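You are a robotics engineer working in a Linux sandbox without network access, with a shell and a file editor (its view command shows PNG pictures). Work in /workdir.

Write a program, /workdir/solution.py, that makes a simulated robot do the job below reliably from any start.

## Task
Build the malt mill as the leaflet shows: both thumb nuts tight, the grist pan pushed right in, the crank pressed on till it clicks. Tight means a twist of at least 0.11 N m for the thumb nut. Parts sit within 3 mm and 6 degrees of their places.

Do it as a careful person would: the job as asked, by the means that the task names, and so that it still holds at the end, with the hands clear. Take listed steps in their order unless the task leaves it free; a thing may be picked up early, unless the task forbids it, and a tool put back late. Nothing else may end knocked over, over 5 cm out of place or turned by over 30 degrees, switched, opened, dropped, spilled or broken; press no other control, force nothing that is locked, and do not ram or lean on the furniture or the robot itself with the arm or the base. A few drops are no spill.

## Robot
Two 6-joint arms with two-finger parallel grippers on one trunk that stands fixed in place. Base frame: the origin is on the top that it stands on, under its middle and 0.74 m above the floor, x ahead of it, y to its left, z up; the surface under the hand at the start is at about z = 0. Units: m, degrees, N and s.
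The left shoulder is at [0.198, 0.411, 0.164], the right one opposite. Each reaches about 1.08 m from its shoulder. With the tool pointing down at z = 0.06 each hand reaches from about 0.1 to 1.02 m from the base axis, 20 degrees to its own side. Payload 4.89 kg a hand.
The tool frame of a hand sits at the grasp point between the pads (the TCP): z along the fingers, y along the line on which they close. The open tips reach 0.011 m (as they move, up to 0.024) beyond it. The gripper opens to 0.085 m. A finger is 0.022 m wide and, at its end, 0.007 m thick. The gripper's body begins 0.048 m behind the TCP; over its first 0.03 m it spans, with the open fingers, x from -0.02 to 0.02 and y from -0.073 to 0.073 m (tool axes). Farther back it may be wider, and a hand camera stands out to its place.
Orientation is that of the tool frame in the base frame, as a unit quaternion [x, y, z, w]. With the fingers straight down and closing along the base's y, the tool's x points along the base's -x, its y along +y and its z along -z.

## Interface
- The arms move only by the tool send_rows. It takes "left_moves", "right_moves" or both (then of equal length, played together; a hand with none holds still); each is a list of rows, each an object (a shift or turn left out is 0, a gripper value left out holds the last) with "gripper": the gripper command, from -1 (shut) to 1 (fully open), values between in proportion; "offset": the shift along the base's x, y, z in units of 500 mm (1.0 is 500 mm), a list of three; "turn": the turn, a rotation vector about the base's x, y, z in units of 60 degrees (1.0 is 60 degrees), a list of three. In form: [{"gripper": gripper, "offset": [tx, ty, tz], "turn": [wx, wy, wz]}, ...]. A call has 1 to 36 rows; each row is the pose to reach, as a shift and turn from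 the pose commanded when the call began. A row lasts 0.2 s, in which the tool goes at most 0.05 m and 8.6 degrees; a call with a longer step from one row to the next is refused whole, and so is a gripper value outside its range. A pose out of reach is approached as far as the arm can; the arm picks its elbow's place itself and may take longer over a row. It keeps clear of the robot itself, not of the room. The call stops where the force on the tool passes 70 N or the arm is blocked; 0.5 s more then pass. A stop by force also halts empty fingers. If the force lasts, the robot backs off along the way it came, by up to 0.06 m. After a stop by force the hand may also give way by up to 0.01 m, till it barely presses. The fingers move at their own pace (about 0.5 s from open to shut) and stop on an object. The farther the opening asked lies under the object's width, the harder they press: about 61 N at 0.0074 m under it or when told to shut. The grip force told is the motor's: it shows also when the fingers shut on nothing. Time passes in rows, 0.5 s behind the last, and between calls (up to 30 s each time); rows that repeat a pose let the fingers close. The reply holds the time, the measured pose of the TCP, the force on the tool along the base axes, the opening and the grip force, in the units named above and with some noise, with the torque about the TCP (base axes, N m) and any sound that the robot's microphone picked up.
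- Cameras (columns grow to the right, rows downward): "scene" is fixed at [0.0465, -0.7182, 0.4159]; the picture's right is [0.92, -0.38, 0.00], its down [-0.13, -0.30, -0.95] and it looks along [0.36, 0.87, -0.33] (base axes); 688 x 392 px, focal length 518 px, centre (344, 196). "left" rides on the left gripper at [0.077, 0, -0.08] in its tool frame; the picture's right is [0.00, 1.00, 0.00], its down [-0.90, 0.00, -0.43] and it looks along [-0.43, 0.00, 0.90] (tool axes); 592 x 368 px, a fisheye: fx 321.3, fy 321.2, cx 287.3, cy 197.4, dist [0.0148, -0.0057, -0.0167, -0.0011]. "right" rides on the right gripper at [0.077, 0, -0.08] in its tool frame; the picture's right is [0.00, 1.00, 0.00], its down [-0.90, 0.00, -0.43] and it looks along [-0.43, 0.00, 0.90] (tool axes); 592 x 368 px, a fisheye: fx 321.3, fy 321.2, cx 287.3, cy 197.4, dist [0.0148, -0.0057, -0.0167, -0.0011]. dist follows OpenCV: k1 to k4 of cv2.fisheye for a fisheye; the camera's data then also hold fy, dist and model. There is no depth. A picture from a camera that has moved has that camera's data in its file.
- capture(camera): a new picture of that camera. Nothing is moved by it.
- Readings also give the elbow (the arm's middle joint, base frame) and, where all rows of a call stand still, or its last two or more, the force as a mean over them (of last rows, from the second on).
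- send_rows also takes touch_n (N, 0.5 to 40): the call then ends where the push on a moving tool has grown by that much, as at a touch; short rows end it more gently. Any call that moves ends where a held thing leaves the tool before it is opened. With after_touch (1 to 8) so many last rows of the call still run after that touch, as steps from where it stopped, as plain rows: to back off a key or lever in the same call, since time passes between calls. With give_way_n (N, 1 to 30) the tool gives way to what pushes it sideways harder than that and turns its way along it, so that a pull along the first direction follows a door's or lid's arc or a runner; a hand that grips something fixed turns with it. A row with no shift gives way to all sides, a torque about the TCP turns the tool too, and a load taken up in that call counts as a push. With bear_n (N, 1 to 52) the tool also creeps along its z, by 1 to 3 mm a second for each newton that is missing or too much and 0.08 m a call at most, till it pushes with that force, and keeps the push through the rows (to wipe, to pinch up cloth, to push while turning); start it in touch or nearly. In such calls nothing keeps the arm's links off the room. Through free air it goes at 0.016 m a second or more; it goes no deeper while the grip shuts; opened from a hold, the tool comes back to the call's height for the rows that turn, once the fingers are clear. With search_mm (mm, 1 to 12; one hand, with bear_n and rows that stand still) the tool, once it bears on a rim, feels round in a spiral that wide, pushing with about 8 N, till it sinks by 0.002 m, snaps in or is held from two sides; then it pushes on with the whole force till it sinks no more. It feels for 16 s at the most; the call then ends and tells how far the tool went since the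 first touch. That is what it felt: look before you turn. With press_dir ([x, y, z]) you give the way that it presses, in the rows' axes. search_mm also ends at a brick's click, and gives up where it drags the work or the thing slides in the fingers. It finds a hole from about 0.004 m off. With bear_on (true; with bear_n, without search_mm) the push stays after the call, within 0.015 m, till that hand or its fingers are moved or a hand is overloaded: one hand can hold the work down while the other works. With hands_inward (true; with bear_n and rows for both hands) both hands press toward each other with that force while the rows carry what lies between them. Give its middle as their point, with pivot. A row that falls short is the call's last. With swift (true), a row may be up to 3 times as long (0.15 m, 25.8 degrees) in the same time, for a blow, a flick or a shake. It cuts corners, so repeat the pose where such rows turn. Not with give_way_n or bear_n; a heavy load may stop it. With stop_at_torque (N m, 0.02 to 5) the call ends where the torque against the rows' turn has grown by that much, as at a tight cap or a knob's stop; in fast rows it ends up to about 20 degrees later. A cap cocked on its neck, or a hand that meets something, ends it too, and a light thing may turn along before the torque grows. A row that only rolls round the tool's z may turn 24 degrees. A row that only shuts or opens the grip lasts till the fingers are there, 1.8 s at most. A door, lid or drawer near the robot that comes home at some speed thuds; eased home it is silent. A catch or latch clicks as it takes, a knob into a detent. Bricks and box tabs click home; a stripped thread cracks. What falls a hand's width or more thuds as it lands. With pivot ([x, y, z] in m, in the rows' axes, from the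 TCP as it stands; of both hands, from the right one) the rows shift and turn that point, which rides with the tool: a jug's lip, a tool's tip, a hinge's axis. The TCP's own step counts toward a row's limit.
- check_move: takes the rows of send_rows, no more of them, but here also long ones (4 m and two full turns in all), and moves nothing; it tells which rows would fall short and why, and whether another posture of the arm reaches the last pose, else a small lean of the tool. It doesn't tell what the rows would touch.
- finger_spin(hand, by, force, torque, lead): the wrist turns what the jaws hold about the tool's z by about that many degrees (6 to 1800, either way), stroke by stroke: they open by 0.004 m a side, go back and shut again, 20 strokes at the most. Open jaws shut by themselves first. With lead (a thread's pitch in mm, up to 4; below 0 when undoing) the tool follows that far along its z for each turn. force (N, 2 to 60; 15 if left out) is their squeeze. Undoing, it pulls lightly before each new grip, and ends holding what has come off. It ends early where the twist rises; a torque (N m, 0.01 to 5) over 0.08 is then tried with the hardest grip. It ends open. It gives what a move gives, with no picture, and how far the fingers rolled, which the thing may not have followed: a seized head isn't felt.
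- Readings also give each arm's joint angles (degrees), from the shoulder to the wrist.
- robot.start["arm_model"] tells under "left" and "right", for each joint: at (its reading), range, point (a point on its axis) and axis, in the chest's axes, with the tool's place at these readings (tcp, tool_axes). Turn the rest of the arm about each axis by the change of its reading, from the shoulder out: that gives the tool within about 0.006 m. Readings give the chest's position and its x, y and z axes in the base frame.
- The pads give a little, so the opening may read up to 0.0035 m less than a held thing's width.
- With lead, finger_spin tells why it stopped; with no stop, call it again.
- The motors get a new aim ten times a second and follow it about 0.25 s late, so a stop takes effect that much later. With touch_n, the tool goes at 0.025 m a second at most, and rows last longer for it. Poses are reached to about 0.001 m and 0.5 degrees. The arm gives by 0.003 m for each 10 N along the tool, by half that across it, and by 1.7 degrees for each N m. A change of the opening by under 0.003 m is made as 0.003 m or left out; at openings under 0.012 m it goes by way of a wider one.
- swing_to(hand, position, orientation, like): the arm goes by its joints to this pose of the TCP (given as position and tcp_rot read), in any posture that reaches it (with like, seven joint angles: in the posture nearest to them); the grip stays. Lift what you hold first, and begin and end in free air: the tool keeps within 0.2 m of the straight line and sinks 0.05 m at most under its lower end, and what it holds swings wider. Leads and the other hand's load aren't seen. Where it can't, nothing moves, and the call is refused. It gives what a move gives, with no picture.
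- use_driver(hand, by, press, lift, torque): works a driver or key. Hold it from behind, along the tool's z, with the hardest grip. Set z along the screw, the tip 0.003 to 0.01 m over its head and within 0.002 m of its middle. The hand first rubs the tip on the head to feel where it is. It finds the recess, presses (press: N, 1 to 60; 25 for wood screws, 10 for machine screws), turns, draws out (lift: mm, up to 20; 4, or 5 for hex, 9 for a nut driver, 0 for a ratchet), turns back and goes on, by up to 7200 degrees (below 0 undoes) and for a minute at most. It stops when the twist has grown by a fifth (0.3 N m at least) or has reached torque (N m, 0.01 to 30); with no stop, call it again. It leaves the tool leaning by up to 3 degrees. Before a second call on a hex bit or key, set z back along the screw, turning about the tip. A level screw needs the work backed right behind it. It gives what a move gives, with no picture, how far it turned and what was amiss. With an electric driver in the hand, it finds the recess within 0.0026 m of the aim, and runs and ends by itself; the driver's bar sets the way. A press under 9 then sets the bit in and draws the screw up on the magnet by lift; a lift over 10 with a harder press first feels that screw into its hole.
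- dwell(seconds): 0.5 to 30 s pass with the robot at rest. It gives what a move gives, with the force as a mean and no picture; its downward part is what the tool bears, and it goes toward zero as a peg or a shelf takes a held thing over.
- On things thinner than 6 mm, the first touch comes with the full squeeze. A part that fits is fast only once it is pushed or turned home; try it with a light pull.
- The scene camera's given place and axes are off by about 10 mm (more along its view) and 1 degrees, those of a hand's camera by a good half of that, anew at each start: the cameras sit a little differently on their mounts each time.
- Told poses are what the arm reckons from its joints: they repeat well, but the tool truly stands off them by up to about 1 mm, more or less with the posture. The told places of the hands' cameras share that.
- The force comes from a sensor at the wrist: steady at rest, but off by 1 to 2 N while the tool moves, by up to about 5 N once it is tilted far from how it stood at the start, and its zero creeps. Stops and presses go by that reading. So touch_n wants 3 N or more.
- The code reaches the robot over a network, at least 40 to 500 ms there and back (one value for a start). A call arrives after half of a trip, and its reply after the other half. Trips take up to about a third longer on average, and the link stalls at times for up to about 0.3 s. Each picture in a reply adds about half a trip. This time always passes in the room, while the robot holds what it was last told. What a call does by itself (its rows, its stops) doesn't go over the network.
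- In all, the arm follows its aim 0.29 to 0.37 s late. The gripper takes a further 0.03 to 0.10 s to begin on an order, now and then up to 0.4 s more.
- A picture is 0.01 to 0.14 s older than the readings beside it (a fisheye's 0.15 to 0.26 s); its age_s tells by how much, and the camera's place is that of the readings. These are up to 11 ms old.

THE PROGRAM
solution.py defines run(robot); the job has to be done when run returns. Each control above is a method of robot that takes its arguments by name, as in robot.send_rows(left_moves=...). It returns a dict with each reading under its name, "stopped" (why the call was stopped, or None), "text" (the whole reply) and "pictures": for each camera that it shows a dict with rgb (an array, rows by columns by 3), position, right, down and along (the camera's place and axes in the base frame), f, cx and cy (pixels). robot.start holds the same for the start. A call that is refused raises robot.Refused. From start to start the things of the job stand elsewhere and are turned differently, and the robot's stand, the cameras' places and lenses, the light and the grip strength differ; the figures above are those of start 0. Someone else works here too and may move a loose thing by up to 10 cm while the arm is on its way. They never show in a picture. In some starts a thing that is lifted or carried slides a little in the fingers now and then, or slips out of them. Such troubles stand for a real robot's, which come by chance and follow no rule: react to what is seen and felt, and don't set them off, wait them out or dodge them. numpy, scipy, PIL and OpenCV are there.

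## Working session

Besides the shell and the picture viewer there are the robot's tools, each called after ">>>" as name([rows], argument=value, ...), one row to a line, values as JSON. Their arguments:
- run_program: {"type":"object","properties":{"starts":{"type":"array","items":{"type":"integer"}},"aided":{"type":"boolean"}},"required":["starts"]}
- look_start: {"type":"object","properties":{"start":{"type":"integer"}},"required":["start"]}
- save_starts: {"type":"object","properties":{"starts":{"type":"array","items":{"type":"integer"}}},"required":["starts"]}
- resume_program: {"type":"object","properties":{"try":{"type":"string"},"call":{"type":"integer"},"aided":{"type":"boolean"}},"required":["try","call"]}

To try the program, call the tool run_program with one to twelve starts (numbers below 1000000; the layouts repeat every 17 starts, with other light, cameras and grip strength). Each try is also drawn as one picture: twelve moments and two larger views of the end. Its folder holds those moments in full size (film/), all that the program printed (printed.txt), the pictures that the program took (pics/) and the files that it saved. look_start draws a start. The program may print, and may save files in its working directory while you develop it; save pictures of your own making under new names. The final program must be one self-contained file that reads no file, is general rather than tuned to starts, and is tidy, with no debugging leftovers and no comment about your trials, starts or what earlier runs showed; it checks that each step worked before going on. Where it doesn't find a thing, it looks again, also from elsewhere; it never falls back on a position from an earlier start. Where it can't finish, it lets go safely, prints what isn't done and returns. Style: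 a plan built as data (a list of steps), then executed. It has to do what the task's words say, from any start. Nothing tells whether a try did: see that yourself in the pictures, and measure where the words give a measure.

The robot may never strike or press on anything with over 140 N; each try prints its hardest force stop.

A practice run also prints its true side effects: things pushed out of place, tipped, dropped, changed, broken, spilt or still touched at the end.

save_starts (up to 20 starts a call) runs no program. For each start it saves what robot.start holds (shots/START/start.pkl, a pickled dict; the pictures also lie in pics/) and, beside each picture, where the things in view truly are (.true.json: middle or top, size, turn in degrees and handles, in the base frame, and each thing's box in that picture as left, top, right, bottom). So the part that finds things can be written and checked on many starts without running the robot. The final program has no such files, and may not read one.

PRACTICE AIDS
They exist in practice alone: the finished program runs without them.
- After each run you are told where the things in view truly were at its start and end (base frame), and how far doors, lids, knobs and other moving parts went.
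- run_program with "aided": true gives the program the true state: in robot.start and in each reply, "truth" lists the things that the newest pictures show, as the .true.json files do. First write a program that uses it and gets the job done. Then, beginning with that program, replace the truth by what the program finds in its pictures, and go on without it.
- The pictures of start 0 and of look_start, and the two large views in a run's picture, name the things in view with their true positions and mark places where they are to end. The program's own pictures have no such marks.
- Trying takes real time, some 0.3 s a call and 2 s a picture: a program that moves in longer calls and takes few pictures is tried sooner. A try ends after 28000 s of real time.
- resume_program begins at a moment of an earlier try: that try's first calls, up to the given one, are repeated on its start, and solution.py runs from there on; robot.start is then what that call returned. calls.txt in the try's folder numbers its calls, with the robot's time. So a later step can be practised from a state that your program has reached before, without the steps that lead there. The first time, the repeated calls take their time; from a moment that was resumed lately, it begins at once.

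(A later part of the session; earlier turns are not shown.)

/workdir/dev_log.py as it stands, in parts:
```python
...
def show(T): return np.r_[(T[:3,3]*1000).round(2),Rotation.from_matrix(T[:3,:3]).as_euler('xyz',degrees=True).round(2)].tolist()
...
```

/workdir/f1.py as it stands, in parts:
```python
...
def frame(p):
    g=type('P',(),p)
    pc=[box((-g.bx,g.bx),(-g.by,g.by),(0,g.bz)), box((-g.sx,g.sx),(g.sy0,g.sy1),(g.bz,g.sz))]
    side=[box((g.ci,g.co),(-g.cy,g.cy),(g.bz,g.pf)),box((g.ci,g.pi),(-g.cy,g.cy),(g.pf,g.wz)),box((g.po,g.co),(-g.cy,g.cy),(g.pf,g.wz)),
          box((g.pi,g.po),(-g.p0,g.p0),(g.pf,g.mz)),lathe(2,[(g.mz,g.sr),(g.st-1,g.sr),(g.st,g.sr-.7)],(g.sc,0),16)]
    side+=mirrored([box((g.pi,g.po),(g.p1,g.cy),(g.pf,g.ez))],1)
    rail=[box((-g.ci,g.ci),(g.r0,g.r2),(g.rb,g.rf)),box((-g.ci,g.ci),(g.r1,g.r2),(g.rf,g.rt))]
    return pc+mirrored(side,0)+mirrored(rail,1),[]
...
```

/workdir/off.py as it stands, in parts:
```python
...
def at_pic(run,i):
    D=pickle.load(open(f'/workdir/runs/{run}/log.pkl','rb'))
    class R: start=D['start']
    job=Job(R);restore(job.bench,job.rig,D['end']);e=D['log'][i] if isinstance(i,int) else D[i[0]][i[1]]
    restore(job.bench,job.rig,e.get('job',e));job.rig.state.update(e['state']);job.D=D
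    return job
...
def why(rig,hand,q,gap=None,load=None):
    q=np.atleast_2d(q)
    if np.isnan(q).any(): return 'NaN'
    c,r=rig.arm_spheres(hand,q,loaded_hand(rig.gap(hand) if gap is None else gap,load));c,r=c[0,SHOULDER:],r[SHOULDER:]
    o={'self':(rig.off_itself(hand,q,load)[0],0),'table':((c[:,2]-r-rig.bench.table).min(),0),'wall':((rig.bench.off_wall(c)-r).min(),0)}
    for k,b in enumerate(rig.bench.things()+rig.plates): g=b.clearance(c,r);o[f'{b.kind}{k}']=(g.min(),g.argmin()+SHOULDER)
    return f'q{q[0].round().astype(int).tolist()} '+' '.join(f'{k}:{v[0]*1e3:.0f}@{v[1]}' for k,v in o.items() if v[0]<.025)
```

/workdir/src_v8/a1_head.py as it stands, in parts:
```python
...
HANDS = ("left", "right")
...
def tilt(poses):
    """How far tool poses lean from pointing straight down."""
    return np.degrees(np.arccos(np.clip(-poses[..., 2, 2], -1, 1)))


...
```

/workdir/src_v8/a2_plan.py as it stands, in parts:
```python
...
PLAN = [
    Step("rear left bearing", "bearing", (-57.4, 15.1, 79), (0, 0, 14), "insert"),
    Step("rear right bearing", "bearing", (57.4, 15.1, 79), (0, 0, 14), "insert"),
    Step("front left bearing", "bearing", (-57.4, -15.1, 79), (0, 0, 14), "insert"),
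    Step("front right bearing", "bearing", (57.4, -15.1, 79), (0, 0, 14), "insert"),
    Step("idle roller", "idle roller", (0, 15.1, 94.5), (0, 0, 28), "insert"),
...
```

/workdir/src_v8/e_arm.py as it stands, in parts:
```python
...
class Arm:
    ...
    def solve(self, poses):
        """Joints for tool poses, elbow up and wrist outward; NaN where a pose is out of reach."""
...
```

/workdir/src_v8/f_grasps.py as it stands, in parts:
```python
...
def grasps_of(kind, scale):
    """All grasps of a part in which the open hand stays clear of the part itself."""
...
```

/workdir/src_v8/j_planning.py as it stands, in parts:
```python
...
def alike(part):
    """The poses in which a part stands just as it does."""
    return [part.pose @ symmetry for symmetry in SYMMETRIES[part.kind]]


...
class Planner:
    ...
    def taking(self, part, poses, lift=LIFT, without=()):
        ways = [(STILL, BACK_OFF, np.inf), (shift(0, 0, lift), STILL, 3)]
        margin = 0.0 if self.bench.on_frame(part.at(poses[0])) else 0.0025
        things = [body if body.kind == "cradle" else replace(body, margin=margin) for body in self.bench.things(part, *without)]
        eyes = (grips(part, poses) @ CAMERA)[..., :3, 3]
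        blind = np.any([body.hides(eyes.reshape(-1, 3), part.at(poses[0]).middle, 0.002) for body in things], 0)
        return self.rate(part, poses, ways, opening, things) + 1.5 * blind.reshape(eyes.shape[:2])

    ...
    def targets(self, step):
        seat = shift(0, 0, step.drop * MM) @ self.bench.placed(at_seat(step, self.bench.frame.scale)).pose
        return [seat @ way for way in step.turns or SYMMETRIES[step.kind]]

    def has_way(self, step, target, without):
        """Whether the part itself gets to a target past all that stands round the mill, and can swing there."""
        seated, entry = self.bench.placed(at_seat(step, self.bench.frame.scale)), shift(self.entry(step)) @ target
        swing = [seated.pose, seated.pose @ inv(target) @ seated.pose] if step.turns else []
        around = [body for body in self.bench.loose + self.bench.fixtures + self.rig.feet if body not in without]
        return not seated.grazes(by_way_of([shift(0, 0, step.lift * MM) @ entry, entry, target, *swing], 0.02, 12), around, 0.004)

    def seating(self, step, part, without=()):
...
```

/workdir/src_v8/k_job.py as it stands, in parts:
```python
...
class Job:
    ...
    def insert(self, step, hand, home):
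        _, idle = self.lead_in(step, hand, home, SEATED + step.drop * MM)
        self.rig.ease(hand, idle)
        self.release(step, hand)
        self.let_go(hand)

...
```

```bash
cd /workdir && cat src/i_looking.py
```

```text
# ---------------------------------------------------------------- looking

VANTAGES = np.array([turn(Z, yaw) @ DOWN @ turn(Y, pitch) @ turn(X, roll)
                     for yaw in range(0, 360, 30) for pitch in (-20, 0, 20, 40) for roll in (-20, 0, 20)])
FIRST_SPOTS = [(0.45, 0.42), (0.15, 0.2), (0.3, -0.03), (0.5, 0.05)]
CLOSE_SPOTS = [(0.25, 0.56), (0.48, 0.48), (0.3, 0.33), (0.1, 0.2), (0.28, 0.08), (0.5, 0.16)]
CALIBRATION_VIEWS = [(0.34, 0), (0.17, 55), (0.16, 0), (0.3, 42), (0.17, 55), (0.16, 42), (0.17, 0)]


def half_turned(body):
    return [body.at(body.pose @ way) for way in HALF_TURN]


class Lookout:
    """Takes the hand cameras to where they see well, and keeps the bench up to date."""

    def __init__(self, rig):
        self.rig, self.bench = rig, rig.bench
        self.doubted = set()

    def look_at(self, target, distance, hands=HANDS, slant=0, unlike=(), subjects=()):
        """A list with one view of the target, about that slanted and unlike the given views; empty if none is free."""
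        rig, cameras = self.rig, VANTAGES @ CAMERA
        sights = unit(cameras[:, :3, :3] @ [0, -0.1, 1])
        tools = VANTAGES.copy()
        tools[:, :3, 3] = target - distance * sights - cameras[:, :3, 3]
        tools[:, :3, 3] += sights * (rig.rise(tools) / sights[:, 2])[:, None]
        eyes = tools[:, :3, 3] + cameras[:, :3, 3]
        cost = abs(np.degrees(np.arccos(-sights[:, 2])) - slant) / 12 + tilt(tools) / 40
        for body in self.bench.things(*subjects):
            cost += 6 * body.hides(eyes, target, 0.008)
        for view in unlike:
            likeness = np.einsum("nij,ij->n", cameras[:, :3, :3], view.pose[:3, :3]) - 3
            cost += 2 * np.exp(likeness / 0.8) + np.exp(-(np.linalg.norm(eyes - view.eye, axis=1) / (0.5 * distance)) ** 2)
        options = []
        for hand in hands:
            joints = rig.arms[hand].solve(tools)
            free = rig.clearance(hand, joints, beside=PARKINGS, least=0.02)
            for k in np.flatnonzero(free > 0):
                spheres = np.r_[rig.robot_spheres(hand, joints[k])[:WRIST], rig.robot_spheres(other(hand))[:SHOULDER]]
                offsets = spheres[:, :3] - target
                along = np.clip(-offsets @ sights[k], 0, distance)
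                hidden = (np.linalg.norm(offsets + along[:, None] * sights[k], axis=1) < spheres[:, 3] + 0.01).any()
                options.append((cost[k] + 6 * hidden - 20 * free[k] + abs(joints[k] - rig.joints(hand)).max() / 120
                                + (not rig.parked(other(hand))) + max(0, -4 * rig.arms[hand].side * target[1]), hand, k))
        for _, hand, k in sorted(options)[:3]:
            with suppress(NoWay):
                rig.make_way(hand, tools[k])
                rig.reach(hand, tools[k])
                return [rig.capture(hand)]
        return []

    def look_round(self, target, distances, slant=25, **choice):
        views = []
        for distance in distances:
            views += self.look_at(target, distance, slant=slant, unlike=views, **choice)
        return views

    def sweep(self, spots, distance, slant=0):
        """Views of spots on each hand's side of the table."""
        return [view for hand, arm in self.rig.arms.items() for x, y in spots
                for view in self.look_at(np.array([x, y * arm.side, self.bench.table]), distance, [hand], slant)]

    # -------- the first look

    def survey(self):
        """Finds the frame and the tall things from high up, calibrates the cameras, then finds the parts."""
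        rig, bench = self.rig, self.bench
        for hand in HANDS:
            if rig.tool(hand)[2, 3] < bench.unseen + 0.06:
                rig.line(hand, shift(0, 0, bench.unseen + 0.07 - rig.tool(hand)[2, 3]) @ rig.tool(hand))
        views, tall = [], {}
        for slant in (0, 20, 10):
            views += self.sweep(FIRST_SPOTS, 0.47 + 0.002 * slant, slant)
            for mount in rig.mounts.values():
                mount.learn_backdrops([view for view in views if view.mount is mount])
            chart = Chart(views, bench.table, [MAST])
            self.map_table(chart)
            tall = {body.kind: body for body in chart.find({"frame": 1, "leaflet": 1, "hopper": 1}, 1.0, bench.area, True)}
            note("tall", [(kind, show(body.pose), body.scale) for kind, body in tall.items()], "wall", bench.wall)
            if "frame" in tall and "leaflet" in tall:
                break
        if "frame" not in tall:
            raise Setback("the mill frame wasn't found")
        bench.unseen = 0.045 if "hopper" in tall else 0.11
        bench.frame, bench.fixtures = tall.pop("frame"), [MAST, *tall.values()]
        self.calibrate_cameras()
        near = self.sweep(CLOSE_SPOTS, 0.33)
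        views += near
        chart = Chart(views, bench.table, [MAST])
        self.map_table(chart)
        bench.fixtures = [MAST]
        if "leaflet" in tall:
            leaflet = tall["leaflet"].at(self.on_table(tall["leaflet"].pose))
            leaflet = fit(leaflet, chart.best_views(leaflet, 5), play(shift(leaflet.middle), (25, 25, 0), (0, 0, 4), 0.06))
            bench.fixtures.append(leaflet)
            bench.area &= ~cells_under(leaflet.at(leaflet.pose @ shift(0, 0.03, 0)), 0.025)
        self.take_stock(views)
        if self.missing():
            self.take_stock(views + self.sweep(CLOSE_SPOTS, 0.28, 25))
        bench.unseen = 0.0
        rollers = [part for part in bench.loose if "roller" in part.kind and part.middle[2] > bench.table + 0.018]
        if rollers:
            middle = np.mean([roller.pose[:3, 3] for roller in rollers], 0)
            bench.fixtures.append(Body(CRADLE, shift(middle - rollers[0].pose[:3, 3]) @ rollers[0].pose, bench.frame.scale, "cradle"))

    def on_table(self, pose):
        return shift(0, 0, self.bench.table - pose[2, 3]) @ pose

    def map_table(self, chart):
        bare = chart.bare_table()
        outline = cv2.convexHull(np.argwhere(bare)[:, ::-1].astype(np.int32))
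        self.bench.area = cv2.erode(cv2.fillConvexPoly(np.zeros(bare.shape, np.uint8), outline, 1), np.ones((9, 9))) > 0
        normals = np.array([turn(Z, angle)[:3, 0] for angle in range(-20, 21)])
        inner, outer = np.percentile(GRID[bare] @ normals[:, :2].T, (94, 99.5), 0)
        straightest = np.argmin(outer - inner)
        self.bench.wall = normals[straightest], outer[straightest]

    def calibrate_cameras(self):
        """Calibrates each hand's camera on the frame, with more views till both agree on where it stands."""
        bench, views = self.bench, {hand: [] for hand in HANDS}
        for _ in range(3):
            frames = []
            for hand, own in views.items():
                for distance, slant in CALIBRATION_VIEWS:
                    own += self.look_at(bench.frame.world([0, 0, 0.08]), distance, [hand], slant, own, [bench.frame])
                self.rig.mounts[hand].error = np.eye(4)
                frames.append(max(half_turned(calibrate(bench.frame, own)), key=lambda body: support(body, own)))
                note("calibrated", hand, [tilt(view.tool).round() for view in own], show(frames[-1].pose), frames[-1].scale, show(own[0].mount.error), [support(b, own) for b in half_turned(frames[-1])])
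            both = sum(views.values(), [])
            bench.frame = max(frames, key=lambda body: support(body, both))
            if apart(frames[0].pose, frames[1].pose)[0] < 2.5 * MM and min(map(support, frames, views.values())) > 0.33:
                bench.table = np.mean([frame.pose[2, 3] for frame in frames])
                bench.frame.pose, bench.frame.scale = self.on_table(bench.frame.pose), np.mean([frame.scale for frame in frames])
                return
        raise Setback("the cameras couldn't be calibrated on the frame")

    # -------- loose parts

    def missing(self):
        bench = self.bench
        kinds = [part.kind for part in [*bench.loose, *bench.mounted.values(), *filter(None, self.rig.held.values())]]
        return {kind: count - kinds.count(kind) for kind, count in COUNTS.items() if count > kinds.count(kind)}

    def take_stock(self, views):
        """Forgets the parts that the views show to be gone, and looks in them for all that are missing."""
        bench = self.bench
        bench.loose = [part for part in bench.loose if not gone(part, views, bench.things(part))]
        bench.loose += Chart(views, bench.table, bench.things()).find(self.missing(), bench.frame.scale, bench.area)
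        note("stock", [(part.kind, (part.middle * 1e3).round().tolist()) for part in bench.loose], "missing", self.missing())

    def take_sure_stock(self, views):
        """Takes stock, and adds close views of what is newly found, till they bear all of it out."""
        bench = self.bench
        for _ in range(4):
            known = list(bench.loose)
            self.take_stock(views)
            closer = {part: self.look_at(part.middle, 0.18 + part.radius, slant=25, subjects=[part])
                      for part in bench.loose if part not in known}
            views += sum(closer.values(), [])
            false = [part for part, close in closer.items() if gone(part, close, bench.things(part))]
            bench.loose = [part for part in bench.loose if part not in false]
            if not false:
                return

    def look_for(self, kind, place):
        """Looks for a missing part, first around a place and then all over the table."""
        place, views = np.r_[place[:2], self.bench.table], []
        for looks in (lambda: self.look_round(place, (0.3, 0.3, 0.3), 20), lambda: self.sweep(CLOSE_SPOTS, 0.33),
                      lambda: self.sweep(CLOSE_SPOTS + FIRST_SPOTS, 0.3, 30)):
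            views += looks()
            self.take_sure_stock(views)
            if kind in self.missing():
                self.search_seat(kind)
            if kind not in self.missing():
                return

    def search_seat(self, kind):
        """Looks whether a part of that kind lies loose in or on an empty seat for one."""
        bench = self.bench
        parts = [bench.placed(at_seat(step, bench.frame.scale)) for step in PLAN if step.kind == kind and step.name not in bench.mounted]
        views = self.look_round(parts[0].middle, (0.2, 0.2), 35, subjects=[bench.frame])
        seen, share = max((self.seated(part, views) for part in parts), key=lambda found: found[1])
        if share > 1.4 * least_support(kind):
            bench.loose.append(seen)

    def review(self, views, *without):
        """Makes sure that nobody has moved the parts that the views show; each is doubted only once a step."""
        for part in [self.bench.frame, *self.bench.loose]:
            if part not in self.doubted.union(without) and gone(part, views, self.bench.things(part) + self.rig.loads()):
                self.doubted.add(part)
                raise Doubt(part)

    def inspect(self, part):
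        """Makes sure from close by how a loose part lies; a part that isn't there is forgotten."""
        bench, others = self.bench, self.bench.things(part)
        views = self.look_round(part.middle, [0.16 + part.radius] * 2, subjects=[part])
        guesses = [part] if bench.on_frame(part) else half_turned(part)
        options = [fit(guess, views, flat_play(part, 5, 10), others) for guess in guesses]
        shares = [evidence(option, views, others) for option in options]
        if not bench.on_frame(part) and (part.pose[2, 2] < 0.9 or max(shares) < 0.4):
            chart = Chart(views, bench.table, others)
            near = bench.area & (np.linalg.norm(GRID - part.middle[:2], axis=2) < part.radius + 0.015)
            for rest in RESTS:
                for share, body in chart.candidates(rest, part.scale, near) if rest.kind == part.kind else ():
                    options.append(body)
                    shares.append(0.97 * share)
        best = options[np.argmax(shares)]
        note("inspected", part.kind, show(best.pose), "moved", apart(part.pose, best.pose), np.array(shares), fill(best, views))
        if max(shares) < least_support(part.kind) or fill(best, views) < 0.2:
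            bench.loose.remove(part)
            raise Lost(f"the {part.kind} isn't where it was seen", part.kind, part.middle)
        part.pose = best.pose
        self.review(views, part)

    # -------- the frame and what is mounted on it

    def track_frame(self, views, held=()):
        """Fits the frame anew if the views show enough of it."""
        bench = self.bench
        frame, others = bench.frame.at(self.on_table(bench.frame.pose)), bench.things(bench.frame) + list(held)
        if tally(frame, views, others)[1] < 60:
            return
        tight = play(shift(frame.middle), (1, 1, 0.5), (0, 0, 1))
        best = refine(frame, views, tight, others)
        for reach in (2.5, 12):
            if reach < 5 or support(best, views, others) < 0.4:
                moved = refine(search(frame, views, flat_play(frame, reach, reach / 2), others), views, tight, others)
                best = moved if support(moved, views, others) > 1.1 * support(best, views, others) else best
        note("frame", show(inv(bench.frame.pose) @ best.pose), support(best, views, others))
        if support(best, views, others) < 0.25:
            raise Doubt(bench.frame)
        bench.frame.pose = best.pose

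    def find_frame(self):
        bench, views = self.bench, []
        for distance in (0.38, 0.45):
            views += self.look_round(bench.frame.middle, [distance] * 3, 15, subjects=[bench.frame])
            chart = Chart(views, bench.table, bench.fixtures)
            found = [body for frame in chart.find({"frame": 1}, bench.frame.scale, bench.area) for body in half_turned(frame)]
            if found:
                bench.frame.pose = min(found, key=lambda body: apart(body.pose, bench.frame.pose)[1]).pose
                self.track_frame(views)
                return
        raise Setback("the mill frame wasn't found again")

    def seated(self, part, views):
        """A mounted part as the views show it, and its support; it counts as off its seat only if that fits clearly better."""
        others = [body for body in self.bench.things() if apart(body.pose, part.pose)[0] > MM or body.kind != part.kind]
        spin = 0 if "roller" in part.kind else 1
        best = refine(part, views, play(part.pose, (0.5, 0.5, 0.3), (0.5 * spin, 0.5, 0.5)), others)
        astray = fit(part, views, play(shift(part.middle), (5, 5, 10), (10, 10, 10)), others)
        shares = [support(body, views, others) for body in (best, astray)]
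        note("seated", part.kind, len(views), show(inv(part.pose) @ best.pose), show(inv(part.pose) @ astray.pose), np.array(shares))
        return (astray, shares[1]) if shares[1] > 1.3 * shares[0] else (best, shares[0])
```

```bash
cd /workdir && cat src/a2_plan.py; cat > /tmp/a.py <<'E'
import sys;sys.path.insert(0,'/workdir')
from off import *
job=at_pic('033_start14',153);rig=job.rig;pl=job.planner
step=PLAN[-1];part=[p for p in job.bench.loose if p.kind=='pan'][0]
print([ (p.kind,show(p.pose)) for p in job.bench.loose+job.bench.fixtures], show(job.bench.frame.pose))
np.set_printoptions(precision=1,linewidth=200,suppress=True)
print(pl.taking(part,alike(part),0).min(2));print(pl.seating(step,part).min(2))
print([pl.has_way(step,t,[part]) for t in pl.targets(step)])
for g in grasps_of('pan',part.scale):
    if g.mounts:
      T=pl.targets(step)[0]@g.tool
      print(tilt(T).round(),[why(rig,h,rig.arms[h].solve(T),.019) for h in HANDS])
E
python3 /tmp/a.py | cut -c1-250
```

```text
# ---------------------------------------------------------------- the plan

@dataclass(frozen=True, eq=False)
class Step:
    """One step of the leaflet, in the mill frame's axes (x to the crank's side, y to the back) and in millimetres.

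    The part comes down by the lift to its entry, which is counted from its seat, and the action, a method of
    the job, puts it home. It may go in with any of the turns; a part with a drop is let go that much too high.
    A step that isn't final leaves the part loose for the next one."""
    name: str
    kind: str
    seat: tuple
    entry: tuple
    action: str
    turns: tuple = ()
    lift: float = 30
    drop: float = 0
    final: bool = True

    @property
    def fast(self):
        return self.action in ("screw", "press")


PLAN = [
    Step("rear left bearing", "bearing", (-57.4, 15.1, 79), (0, 0, 14), "insert"),
    Step("rear right bearing", "bearing", (57.4, 15.1, 79), (0, 0, 14), "insert"),
    Step("front left bearing", "bearing", (-57.4, -15.1, 79), (0, 0, 14), "insert"),
    Step("front right bearing", "bearing", (57.4, -15.1, 79), (0, 0, 14), "insert"),
    Step("idle roller", "idle roller", (0, 15.1, 94.5), (0, 0, 28), "insert"),
    Step("drive roller", "drive roller", (0, -15.1, 94.5), (0, 0, 30), "insert", (turn(X, 31),), drop=8),
    Step("left keeper bar", "keeper bar", (-57.4, 0, 101.2), (0, 0, 21), "insert"),
    Step("right keeper bar", "keeper bar", (57.4, 0, 101.2), (0, 0, 21), "insert"),
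    Step("left thumb nut", "thumb nut", (-57.4, 0, 121.4), (0, 0, 11), "screw"),
    Step("right thumb nut", "thumb nut", (57.4, 0, 121.4), (0, 0, 11), "screw"),
    Step("crank", "crank", (78.5, -15.1, 94.5), (19, 0, 0), "press",
         tuple(turn(X, angle) for angle in (70, 90, 110, -70, -90, -110))),
    Step("hopper", "hopper", (0, 0, 82.3), (0, 0, 30), "insert"),
    Step("grist pan into the frame's mouth", "pan", (0, -57, 17.5), (0, -53, 3), "slide", final=False),
    Step("grist pan right in", "pan", (0, 0, 17.5), (0, -56, 3), "slide", lift=0),
]
[('pan', [407.61, 156.85, 16.34, 0.14, 0.03, 96.66]), ('mast', [0.0, 0.0, 0.0, 0.0, 0.0, 0.0]), ('leaflet', [460.14, -166.75, -0.67, 0.0, 0.0, -81.0]), ('cradle', [321.96, -53.79, 19.0, 0.0, 0.0, -117.39])] [353.1, 151.03, -0.52, 0.0, 0.0, 96.46]
[[inf 1.7 inf 1.7 inf inf inf inf inf inf inf inf inf inf inf inf inf inf inf inf inf inf inf inf inf inf inf inf inf inf inf inf inf inf inf inf inf inf inf inf inf inf inf inf inf 1.8 2.6 inf 2.4
  inf inf inf inf inf inf inf inf inf inf inf inf inf inf inf inf inf inf inf inf inf inf inf inf inf inf inf inf inf inf inf inf inf inf inf inf inf inf inf inf inf]
 [inf 1.5 inf 1.4 inf inf inf inf inf inf inf inf inf inf inf inf inf inf inf inf inf inf inf inf inf inf inf inf inf inf inf inf inf inf inf inf inf inf inf inf inf inf inf inf inf 1.3 2.6 2.  2.4
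  1.9 inf inf inf inf inf inf inf inf inf inf inf inf inf inf inf inf inf inf inf inf inf inf inf inf inf inf inf inf inf inf inf inf inf inf inf inf inf inf inf inf]]
[[inf inf inf inf inf inf inf inf inf inf inf inf inf inf inf inf inf inf inf inf inf inf inf inf inf inf inf inf inf inf inf inf inf inf inf inf inf inf inf inf inf inf inf inf inf inf inf inf inf
  inf inf inf inf inf inf inf inf inf inf inf inf inf inf inf inf inf inf inf inf inf inf inf inf inf inf inf inf inf inf inf inf inf inf inf inf inf inf inf inf inf]
 [inf inf inf inf inf  3. inf  3. inf inf inf inf inf inf inf inf inf inf inf inf inf inf inf inf inf inf inf inf inf inf inf inf inf inf inf inf inf inf inf inf inf inf inf inf inf inf inf inf inf
  inf inf inf inf inf inf inf inf inf inf inf inf inf inf inf inf inf inf inf inf inf inf inf inf inf inf inf inf inf inf inf inf inf inf inf inf inf inf inf inf inf]]
[True]
15.0 ['q[15, 12, 120, 118, 85, 21] self:-70@0 frame0:14@76 hopper12:-6@127 pan13:15@62', 'q[43, 39, 79, 105, 81, 36] frame0:14@76 hopper12:-6@127 pan13:15@62']
15.0 ['q[15, 12, 120, 118, 85, -159] self:-70@0 frame0:14@65 hopper12:-19@134 pan13:15@113', 'q[43, 39, 79, 105, 81, -144] frame0:14@65 hopper12:-19@134 pan13:15@113']
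15.0 ['q[15, 12, 120, 117, 85, 21] self:-73@0 frame0:15@76 hopper12:-5@127 pan13:16@62', 'q[43, 39, 79, 105, 81, 36] frame0:15@116 hopper12:-5@127 pan13:16@62']
15.0 ['q[15, 12, 120, 117, 85, -159] self:-73@0 frame0:15@105 hopper12:-18@134 pan13:16@113', 'q[43, 39, 79, 105, 81, -144] frame0:15@65 hopper12:-18@134 pan13:16@113']
30.0 ['q[13, 19, 110, 101, 81, 17] self:-80@0 frame0:15@84 hopper12:-13@130 pan13:9@65', 'q[41, 46, 67, 87, 74, 30] frame0:15@44 hopper12:-13@129 pan13:9@65 leaflet15:13@30']
30.0 ['NaN', 'q[41, 46, 67, 87, 74, -150] frame0:15@96 hopper12:8@134 pan13:9@116 leaflet15:13@30']
30.0 ['q[13, 19, 110, 101, 81, 17] self:-82@0 frame0:18@84 hopper12:-12@130 pan13:10@65', 'q[40, 46, 67, 87, 74, 30] frame0:18@44 hopper12:-12@129 pan13:10@65 leaflet15:16@30']
30.0 ['NaN', 'q[40, 46, 67, 87, 74, -150] frame0:18@96 hopper12:8@133 pan13:10@116 leaflet15:16@30']
45.0 ['q[11, 28, 101, 85, 78, 12] self:-81@0 wall:9@0 frame0:14@84 hopper12:2@130 pan13:-2@65', 'q[38, 55, 53, 67, 68, 24] wall:8@0 frame0:14@44 hopper12:2@129 pan13:-2@65 leaflet15:1@33']
45.0 ['NaN', 'q[38, 55, 53, 67, 68, -156] wall:8@0 frame0:14@96 pan13:-2@116 leaflet15:1@33']
45.0 ['q[11, 28, 100, 85, 78, 12] self:-81@0 wall:7@0 frame0:16@84 hopper12:4@130 pan13:-1@105', 'q[38, 55, 52, 67, 68, 24] wall:6@0 frame0:16@44 hopper12:4@129 pan13:-1@105 leaflet15:3@33']
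45.0 ['NaN', 'q[38, 55, 52, 67, 68, -156] wall:6@0 frame0:16@96 pan13:-1@76 leaflet15:3@33']
60.0 ['q[10, 37, 92, 70, 76, 8] self:-47@0 wall:-36@0 frame0:13@84 pan13:-8@105', 'q[37, 66, 35, 46, 64, 16] wall:-47@0 frame0:13@44 pan13:-8@105 leaflet15:-16@27']
60.0 ['NaN', 'NaN']
60.0 ['q[10, 37, 91, 69, 76, 8] self:-45@0 wall:-38@0 frame0:14@84 pan13:-6@105', 'q[37, 67, 34, 45, 64, 16] wall:-49@0 frame0:14@44 pan13:-6@105 leaflet15:-16@27']
60.0 ['NaN', 'NaN']
75.0 ['q[9, 47, 83, 55, 75, 4] self:-27@0 table:6@0 wall:-64@0 frame0:12@84 pan13:-7@105', 'NaN']
75.0 ['NaN', 'NaN']
75.0 ['q[9, 47, 82, 55, 75, 4] self:-24@0 table:7@0 wall:-67@0 frame0:13@84 pan13:-8@63', 'NaN']
75.0 ['NaN', 'NaN']
90.0 ['q[9, 56, 75, 42, 75, 0] self:-0@0 table:-23@0 wall:-92@0 frame0:11@84 pan13:-9@116', 'NaN']
90.0 ['NaN', 'NaN']
90.0 ['q[9, 57, 75, 41, 75, 0] self:2@0 table:-23@0 wall:-95@0 frame0:11@84 pan13:-8@63', 'NaN']
90.0 ['NaN', 'NaN']
105.0 ['q[9, 65, 69, 29, 75, -4] self:4@0 table:-80@0 wall:-109@0 frame0:9@86 pan13:-9@65', 'NaN']
105.0 ['NaN', 'NaN']
105.0 ['q[9, 66, 69, 29, 75, -4] self:5@0 table:-81@0 wall:-112@0 frame0:9@45 pan13:-8@74', 'NaN']
105.0 ['NaN', 'NaN']
120.0 ['q[10, 73, 65, 18, 76, -8] self:-30@0 table:-149@0 wall:-108@0 frame0:5@87 pan13:-9@63', 'NaN']
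120.0 ['NaN', 'NaN']
120.0 ['q[10, 74, 65, 17, 76, -8] self:-32@0 table:-150@0 wall:-111@0 frame0:5@86 pan13:-7@63', 'NaN']
120.0 ['NaN', 'NaN']
135.0 ['q[11, 80, 64, 8, 78, -12] self:-54@0 table:-207@0 wall:-89@0 frame0:1@47 hopper12:-2@15 pan13:-9@102', 'NaN']
135.0 ['NaN', 'NaN']
135.0 ['q[11, 80, 63, 7, 78, -12] self:-55@0 table:-210@0 wall:-91@0 frame0:0@47 hopper12:-4@15 pan13:-8@116', 'NaN']
135.0 ['NaN', 'NaN']
150.0 ['q[13, 85, 65, -1, 81, -17] self:-47@0 table:-252@0 wall:-53@0 frame0:-4@48 keeper bar8:19@14 thumb nut10:4@15 hopper12:-36@16 pan13:-8@113', 'NaN']
150.0 ['NaN', 'NaN']
150.0 ['q[13, 86, 65, -1, 81, -17] self:-45@0 table:-255@0 wall:-54@0 frame0:-3@47 keeper bar8:17@14 thumb nut10:2@15 hopper12:-39@16 pan13:-7@73', 'NaN']
150.0 ['NaN', 'NaN']
165.0 ['q[15, 89, 69, -8, 85, -21] self:-38@0 table:-281@0 wall:-3@0 frame0:-11@62 bearing2:7@15 bearing4:8@15 idle roller5:11@15 drive roller6:12@15 keeper bar8:-2@15 thumb nut10:-18@15 crank11:19@15 hopper12:-49@15 pan13:-6@73', 'NaN']
165.0 ['q[15, 89, 69, -8, 85, 159] self:-38@0 table:-281@0 wall:-3@0 frame0:-11@113 bearing2:7@15 bearing4:8@15 idle roller5:11@15 drive roller6:12@15 keeper bar8:-2@15 thumb nut10:-18@15 crank11:19@15 hopper12:-49@15 pan13:-6@102', 'NaN']
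165.0 ['q[15, 89, 68, -8, 85, -21] self:-38@0 table:-284@0 wall:-4@0 frame0:-11@15 bearing2:5@15 bearing4:6@15 idle roller5:8@15 drive roller6:10@15 keeper bar7:25@18 keeper bar8:-4@15 thumb nut10:-20@15 crank11:17@15 hopper12:-49@15 pan13:-4@47', 'N
165.0 ['q[15, 89, 68, -8, 85, 159] self:-38@0 table:-284@0 wall:-4@0 frame0:-11@15 bearing2:5@15 bearing4:6@15 idle roller5:8@15 drive roller6:10@15 keeper bar7:25@18 keeper bar8:-4@15 thumb nut10:-20@15 crank11:17@15 hopper12:-49@15 pan13:-4@99', 'N
8.0 ['q[17, 9, 125, 126, 87, 23] self:-45@0 frame0:8@76 drive roller6:21@76 hopper12:-22@127 pan13:17@62', 'q[45, 36, 84, 114, 85, 38] frame0:8@116 drive roller6:21@116 hopper12:-22@127 pan13:17@62']
8.0 ['q[17, 9, 125, 126, 87, -157] self:-45@0 frame0:8@65 drive roller6:21@65 hopper12:-22@127 pan13:17@113', 'q[45, 36, 84, 114, 85, -142] frame0:8@65 drive roller6:21@65 hopper12:-22@127 pan13:17@113']
23.0 ['q[14, 15, 115, 109, 82, 19] self:-94@0 frame0:16@84 hopper12:-2@131 pan13:14@63', 'q[42, 42, 73, 96, 77, 33] frame0:16@44 hopper12:-2@131 pan13:14@63 leaflet15:17@31']
23.0 ['q[14, 15, 115, 109, 82, -161] self:-94@0 frame0:16@56 hopper12:-9@134 pan13:14@114', 'q[42, 42, 73, 96, 77, -147] frame0:16@96 hopper12:-9@134 pan13:14@114 leaflet15:17@31']
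23.0 ['q[14, 15, 115, 109, 82, 19] self:-94@0 frame0:19@84 hopper12:-1@131 pan13:15@62', 'q[42, 42, 73, 96, 77, 33] frame0:19@44 hopper12:-1@131 pan13:15@62 leaflet15:20@31']
23.0 ['q[14, 15, 115, 109, 82, -161] self:-94@0 frame0:19@56 hopper12:-8@134 pan13:15@113', 'q[42, 42, 73, 96, 77, -147] frame0:19@96 hopper12:-8@134 pan13:15@113 leaflet15:20@31']
38.0 ['q[12, 23, 106, 93, 79, 15] self:-76@0 frame0:15@84 hopper12:-16@129 pan13:3@65', 'q[39, 50, 60, 77, 71, 27] frame0:15@44 hopper12:-16@129 pan13:3@65 leaflet15:5@32']
38.0 ['NaN', 'q[39, 50, 60, 77, 71, -153] frame0:15@96 hopper12:22@133 pan13:3@116 leaflet15:5@32']
38.0 ['q[12, 23, 105, 92, 79, 15] self:-78@0 frame0:17@84 hopper12:-14@129 pan13:5@65', 'q[39, 50, 60, 77, 71, 27] frame0:17@44 hopper12:-14@129 pan13:5@65 leaflet15:8@32']
38.0 ['NaN', 'q[39, 50, 60, 77, 71, -153] frame0:17@96 hopper12:22@133 pan13:5@116 leaflet15:8@32']
0.0 ['q[17, 3, 133, 136, 90, 113] self:-9@0 frame0:-8@62 bearing2:16@71 bearing4:8@65 idle roller5:3@70 drive roller6:-22@69 keeper bar7:20@130 keeper bar8:9@67 thumb nut9:20@130 thumb nut10:8@126 hopper12:-37@127 pan13:5@44', 'q[49, 35, 87, 122, 90,
0.0 ['q[17, 3, 133, 136, 90, -67] self:-9@0 frame0:-8@102 bearing2:16@122 bearing4:8@116 idle roller5:3@110 drive roller6:-22@109 keeper bar8:9@118 thumb nut10:8@124 hopper12:-37@127 pan13:5@96', 'q[49, 35, 87, 122, 90, 133] frame0:-8@102 bearing2:16
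20.0 ['q[27, 11, 123, 123, 107, 125] self:-11@0 frame0:-10@76 bearing3:16@130 bearing4:20@65 idle roller5:1@81 drive roller6:-22@69 keeper bar7:13@130 keeper bar8:24@65 thumb nut9:12@126 hopper12:-41@127 pan13:4@44', 'q[43, 31, 101, 144, 74, -52] fra
20.0 ['q[27, 11, 123, 123, 107, -55] self:-11@0 frame0:-10@105 bearing3:13@133 bearing4:20@116 idle roller5:1@110 drive roller6:-22@120 keeper bar7:6@133 keeper bar8:24@116 thumb nut9:12@124 hopper12:-41@127 pan13:4@96', 'q[43, 31, 101, 144, 74, 128]
20.0 ['q[3, -1, 142, 145, 70, 100] self:4@0 frame0:-9@65 bearing2:-1@71 bearing4:-7@70 idle roller5:1@70 drive roller6:-18@80 keeper bar8:-11@71 thumb nut10:-12@72 crank11:15@67 hopper12:-20@129 pan13:2@47', 'q[54, 44, 70, 98, 103, -41] frame0:-9@65 
20.0 ['q[3, -1, 142, 145, 70, -80] self:4@0 frame0:-9@116 bearing2:-1@122 bearing4:-7@121 idle roller5:1@121 drive roller6:-18@109 keeper bar8:-11@122 thumb nut10:-12@123 crank11:15@118 hopper12:-19@127 pan13:2@99', 'q[54, 44, 70, 98, 103, 139] frame
40.0 ['q[34, 21, 112, 105, 119, 138] self:-12@0 frame0:-7@49 bearing1:4@83 bearing3:-5@126 idle roller5:-6@82 drive roller6:-16@69 keeper bar7:-14@126 thumb nut9:-9@126 hopper12:-25@127 pan13:3@44 leaflet15:22@129', 'q[37, 32, 112, 167, 56, -53] fram
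40.0 ['q[34, 21, 112, 105, 119, -42] self:-12@0 frame0:-7@101 bearing1:4@112 bearing3:-5@124 idle roller5:-6@111 drive roller6:-16@120 keeper bar7:-14@124 thumb nut9:-9@124 hopper12:-25@127 pan13:3@96', 'q[37, 32, 112, 167, 56, 127] frame0:-7@101 bea
0.0 ['q[22, 7, 129, 136, 90, 119] self:-9@0 frame0:-8@62 bearing1:16@82 bearing3:8@76 idle roller5:3@70 drive roller6:-22@69 keeper bar7:9@78 thumb nut9:8@126 hopper12:-37@127 pan13:6@98', 'q[46, 31, 94, 125, 90, -50] frame0:-8@62 bearing1:16@82 bear
0.0 ['q[22, 7, 129, 136, 90, -61] self:-9@0 frame0:-8@102 bearing1:16@111 bearing3:8@105 idle roller5:3@110 drive roller6:-22@109 keeper bar7:9@107 keeper bar8:20@129 thumb nut9:8@124 thumb nut10:20@129 hopper12:-37@127 pan13:6@46', 'q[46, 31, 94, 12
20.0 ['q[31, 15, 117, 120, 106, 129] self:4@0 frame0:-9@76 bearing1:-1@82 bearing3:-7@81 idle roller5:1@81 drive roller6:-18@69 keeper bar7:-11@82 thumb nut9:-12@83 hopper12:-19@127 pan13:2@99', 'q[40, 27, 107, 145, 73, -55] frame0:-9@76 bearing1:-1@
20.0 ['q[31, 15, 117, 120, 106, -51] self:4@0 frame0:-9@105 bearing1:-1@111 bearing3:-7@110 idle roller5:1@110 drive roller6:-18@120 keeper bar7:-11@111 thumb nut9:-12@112 hopper12:-20@130 pan13:2@47', 'q[40, 27, 107, 145, 73, 125] frame0:-9@105 bear
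20.0 ['q[10, 4, 139, 148, 71, 108] self:-11@0 frame0:-10@65 bearing3:20@76 bearing4:13@133 idle roller5:1@70 drive roller6:-22@80 keeper bar7:24@76 keeper bar8:6@133 thumb nut10:12@126 crank11:23@133 hopper12:-41@127 pan13:4@96', 'q[52, 39, 78, 103, 
20.0 ['q[10, 4, 139, 148, 71, -72] self:-11@0 frame0:-10@116 bearing3:20@105 bearing4:16@129 idle roller5:1@121 drive roller6:-22@109 keeper bar7:24@105 keeper bar8:13@129 thumb nut10:12@124 crank11:10@129 hopper12:-41@127 pan13:4@44', 'q[52, 39, 78,
40.0 ['q[-2, 6, 147, 156, 50, 95] self:-9@0 frame0:-7@61 bearing2:4@72 bearing4:-5@126 idle roller5:-6@71 drive roller6:-16@80 keeper bar8:-14@126 thumb nut10:-9@126 crank11:6@133 hopper12:-25@127 pan13:4@96', 'q[56, 50, 60, 78, 115, -33] frame0:-7@6
40.0 ['q[-2, 6, 147, 156, 50, -85] self:-9@0 frame0:-7@89 bearing2:4@123 bearing4:-5@124 idle roller5:-6@122 drive roller6:-16@109 keeper bar8:-14@124 thumb nut10:-9@124 crank11:4@129 hopper12:-25@127 pan13:4@44', 'q[56, 50, 60, 78, 115, 147] frame0:
0.0 ['q[17, -4, 140, 136, 90, 24] frame0:-14@62 bearing2:-11@76 bearing4:-11@65 idle roller5:-14@116 drive roller6:-14@105 keeper bar8:-10@66 thumb nut9:20@123 thumb nut10:-6@78 crank11:-9@69 hopper12:-42@127 pan13:-2@86', 'q[53, 33, 90, 123, 90, 47]
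0.0 ['q[17, -4, 140, 136, 90, -156] self:12@0 frame0:-14@102 bearing2:-11@105 bearing4:-11@116 idle roller5:-14@65 drive roller6:-14@76 keeper bar8:-10@106 thumb nut9:20@83 thumb nut10:-6@118 crank11:-9@120 hopper12:-42@127 pan13:-2@58', 'q[53, 33, 9
20.0 ['q[24, -4, 151, 164, 100, 29] frame0:-14@62 bearing2:-10@66 bearing4:-2@65 idle roller5:-20@109 drive roller6:-6@105 keeper bar7:25@123 keeper bar8:-5@66 thumb nut10:-4@67 crank11:7@69 hopper12:-42@127 pan13:-4@86', 'q[59, 32, 99, 143, 106, 51]
20.0 ['q[24, -4, 151, 164, 100, -151] frame0:-14@102 bearing2:-10@117 bearing4:-2@116 idle roller5:-20@80 drive roller6:-6@76 keeper bar7:25@72 keeper bar8:-5@117 thumb nut10:-4@118 crank11:7@120 hopper12:-42@127 pan13:-4@58', 'q[59, 32, 99, 143, 106
20.0 ['q[12, 4, 129, 114, 84, 18] self:-15@0 frame0:-14@73 bearing2:-2@76 bearing4:-10@77 idle roller5:-6@116 drive roller6:-20@120 keeper bar7:25@112 keeper bar8:-5@77 thumb nut10:-4@78 crank11:-10@80 hopper12:-42@127 pan13:-5@84', 'q[48, 39, 78, 10
20.0 ['NaN', 'q[48, 39, 78, 102, 77, -140] frame0:-14@102 bearing2:-2@105 bearing4:-10@106 idle roller5:-6@65 drive roller6:-20@69 keeper bar7:25@83 keeper bar8:-5@106 thumb nut10:-4@107 crank11:-10@109 hopper12:-42@127 pan13:-5@56']
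40.0 ['q[34, 13, 158, 204, 115, 33] self:19@0 frame0:-15@76 bearing2:-12@65 bearing4:10@62 idle roller5:-14@105 drive roller6:8@105 keeper bar8:-1@66 thumb nut10:10@133 crank11:17@65 hopper12:-20@134 pan13:-4@90', 'q[65, 36, 105, 164, 123, 52] frame0
40.0 ['q[34, 13, 158, 204, 115, -147] self:19@0 frame0:-15@105 bearing2:-12@116 bearing4:10@113 idle roller5:-14@76 drive roller6:8@76 keeper bar8:-1@117 thumb nut10:20@117 crank11:17@116 hopper12:-16@129 pan13:-4@50', 'q[65, 36, 105, 164, 123, -128]
40.0 ['q[9, 16, 117, 94, 80, 12] self:-65@0 frame0:-15@65 bearing2:10@73 bearing4:-12@76 idle roller5:8@116 drive roller6:-14@116 keeper bar8:-1@77 thumb nut10:20@77 crank11:-6@80 hopper12:-16@130 pan13:-4@92', 'q[44, 48, 64, 79, 67, 31] frame0:-15@6
40.0 ['NaN', 'q[44, 48, 64, 79, 67, -149] frame0:-15@116 bearing2:10@102 bearing4:-12@105 idle roller5:8@65 drive roller6:-14@65 keeper bar8:-1@106 thumb nut10:10@133 crank11:-6@109 hopper12:-20@134 pan13:-4@52 leaflet15:2@31']
0.0 ['q[28, 5, 131, 136, 90, 34] frame0:-14@102 bearing1:-11@116 bearing3:-11@105 idle roller5:-14@76 drive roller6:-14@65 keeper bar7:-10@106 thumb nut9:-6@118 thumb nut10:20@72 hopper12:-42@127 pan13:-2@46', 'q[48, 26, 102, 128, 90, 42] frame0:-14@
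0.0 ['q[28, 5, 131, 136, 90, -146] self:13@0 frame0:-14@62 bearing1:-11@65 bearing3:-11@76 idle roller5:-14@105 drive roller6:-14@116 keeper bar7:-10@66 thumb nut9:-6@78 thumb nut10:20@123 hopper12:-42@127 pan13:-2@98', 'q[48, 26, 102, 128, 90, -138]
20.0 ['q[36, 6, 140, 161, 103, 41] frame0:-14@102 bearing1:-10@106 bearing3:-2@105 idle roller5:-20@69 drive roller6:-6@65 keeper bar7:-5@106 keeper bar8:25@83 thumb nut9:-4@107 hopper12:-42@127 pan13:-4@46', 'q[54, 25, 112, 150, 105, 46] frame0:-14@
20.0 ['q[36, 6, 140, 161, 103, -139] frame0:-14@62 bearing1:-10@77 bearing3:-2@76 idle roller5:-20@120 drive roller6:-6@116 keeper bar7:-5@77 keeper bar8:25@112 thumb nut9:-4@78 hopper12:-42@127 pan13:-4@98', 'q[54, 25, 112, 150, 105, -134] frame0:-1
20.0 ['q[22, 11, 121, 114, 81, 27] self:-15@0 frame0:-14@102 bearing1:-2@116 bearing3:-10@117 idle roller5:-6@76 drive roller6:-20@80 keeper bar7:-5@117 keeper bar8:25@72 thumb nut9:-4@118 hopper12:-42@127 pan13:-5@44', 'q[43, 32, 91, 106, 78, 35] fr
20.0 ['q[22, 11, 121, 114, 81, -153] self:-16@0 frame0:-14@73 bearing1:-2@65 bearing3:-10@66 idle roller5:-6@105 drive roller6:-20@109 keeper bar7:-5@66 keeper bar8:25@123 thumb nut9:-4@67 hopper12:-42@127 pan13:-5@96', 'q[43, 32, 91, 106, 78, -145] 
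40.0 ['q[46, 16, 146, 190, 120, 45] frame0:-15@116 bearing1:-12@105 bearing3:10@102 idle roller5:-14@65 drive roller6:8@65 keeper bar7:-1@106 thumb nut9:10@133 hopper12:-20@133 pan13:-4@45', 'q[61, 30, 118, 174, 121, 47] frame0:-15@116 bearing1:-12@1
40.0 ['q[46, 16, 146, 190, 120, -135] frame0:-15@65 bearing1:-12@76 bearing3:10@73 idle roller5:-14@116 drive roller6:8@116 keeper bar7:-1@77 thumb nut9:20@77 hopper12:-16@130 pan13:-4@97', 'q[61, 30, 118, 174, 121, -133] frame0:-15@65 bearing1:-12@7
40.0 ['q[18, 21, 110, 93, 75, 19] self:-65@0 frame0:-15@105 bearing1:10@113 bearing3:-12@116 idle roller5:8@76 drive roller6:-14@76 keeper bar7:-1@117 thumb nut9:20@117 hopper12:-16@129 pan13:-4@52', 'q[39, 41, 77, 83, 70, 26] frame0:-15@105 bearing1
40.0 ['q[18, 21, 110, 93, 75, -161] self:-65@0 frame0:-15@76 bearing1:10@62 bearing3:-12@65 idle roller5:8@105 drive roller6:-14@105 keeper bar7:-1@66 thumb nut9:10@133 hopper12:-20@134 pan13:-4@92', 'q[39, 41, 77, 83, 70, -154] frame0:-15@76 bearing
```

```bash
cd /workdir && cat src/f_grasps.py
```

```text
# ---------------------------------------------------------------- ways to hold the parts

APPROACH = 0.05


def opening(width):
    return min(OPEN, width + 0.016)


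def letting_go(width):
    return max(0.013, width + 0.0045)


@dataclass(frozen=True, eq=False)
class Grasp:
    """The tool's pose in a part's frame, the width held there, how second-rate the hold is, and whether the
    part can be mounted with it or only carried."""
    tool: np.ndarray
    width: float
    cost: float
    mounts: bool


@dataclass(frozen=True)
class Handle:
    """Two opposite faces of a part, in millimetres. The fingers may come at them from any of the angles,
    counted about the closing axis from the usual approach, and go past the centre by any of the depths."""
    centre: tuple
    closing: np.ndarray
    width: float
    depths: tuple
    angles: tuple = tuple(range(-180, 180, 15))
    approach: np.ndarray = field(default_factory=lambda: -Z)
    cost: float = 0.0
    mounts: bool = True

    def grasps(self, scale):
        width = self.width * scale * MM
        for angle, (rank, depth), side in itertools.product(self.angles, enumerate(self.depths), (1, -1)):
            z = apply(turn(self.closing, angle), self.approach)
            tool = shift(np.array(self.centre) * scale * MM + z * (depth * MM - tip_reach(width)))
            tool[:3, :3] = np.c_[np.cross(side * self.closing, z), side * self.closing, z]
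            yield Grasp(tool, width, self.cost + 0.5 * rank, self.mounts)


LEANS = (0, -20, 20, -40, 40)
HANDLES = {
    "frame": [Handle((0, 36.4, 80), Y, 12.5, (8,), (0,))],
    "bearing": [Handle((0, 0, 21), X, 15.4, (7, 2, -2)), Handle((0, 0, 16), Y, 19.4, (6, 1, -2), cost=1)],
    "idle roller": [Handle((0, 0, 0), Y, 29.2, (4.5,), LEANS)],
    "drive roller": [Handle((1.5, 0, 0), Y, 29.2, (3.5,), LEANS)],
    "keeper bar": [Handle((0, 0, 15), X, 15.6, (1.5, -2, -5)), Handle((0, 0, 15), Y, 54, (3, -2), cost=1)],
    "thumb nut": [Handle((0, 0, 10.4), Y, 20.8, (5, 1), (0,)),
                  Handle((0, 0, 10.4), Y, 20.8, (5, 1, -2), tuple(range(15, 360, 15)), mounts=False),
                  Handle((0, 0, 10.4), Y, 20.8, (-2,), (0,), cost=1, mounts=False)],
    "crank": [Handle((17.2, 0, -26), X, 5.1, (7, 4), (-70, -90, -110, 70, 90, 110)),
              *(Handle(centre, Z, 21, (6, 2), LEANS, side * Y, 1, False)
                for centre in ((7, 0, 0), (38, 0, -66.1), (60, 0, -66.1)) for side in (1, -1)),
              Handle((43.9, 0, -66.1), X, 58.4, (5, 1), cost=1, mounts=False),
              Handle((10.2, 0, 0), X, 20.4, (5, 1), cost=1, mounts=False)],
    "hopper": [Handle((43.4, 0, 90), X, 2.8, (10,), LEANS),
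               Handle((0, 55.4, 92.5), unit([0, 69.9, -52.5]), 2.9, (10,), LEANS, -unit([0, 52.5, 69.9]), 3)],
    "pan": [Handle((0, -66, 24), X, 15, (3, 0), (*range(-60, 181, 15), 7.5, 22.5, 37.5)),
            *(Handle((side * 23, -52, 32), Y, 2.4, (9,), LEANS, cost=1) for side in (1, -1)),
            *(Handle((side * 42.2, 0, 32), X, 2.2, (9,), LEANS, cost=1) for side in (1, -1))]}

HALF_TURN = [np.eye(4), turn(Z, 180)]
ROLLS = [turn(X, angle) for angle in (0, -14, 14, -28, 28)]
SYMMETRIES = {"frame": HALF_TURN, "bearing": HALF_TURN, "keeper bar": HALF_TURN, "hopper": HALF_TURN,
              "drive roller": ROLLS, "idle roller": [a @ b for a in HALF_TURN for b in ROLLS],
              "crank": [np.eye(4)], "pan": [np.eye(4)], "thumb nut": [turn(Z, angle) for angle in range(0, 360, 30)]}


@cache
def grasps_of(kind, scale):
    """All grasps of a part in which the open hand stays clear of the part itself."""
    part = Body(SHAPES[kind], np.eye(4), scale)

    def fits(grasp):
        spheres = hand_spheres(opening(grasp.width))
        return part.clearance(apply(grasp.tool, spheres[:, :3]), spheres[:, 3]).min() > MM

    return [grasp for handle in HANDLES[kind] for grasp in handle.grasps(scale) if fits(grasp)]
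```

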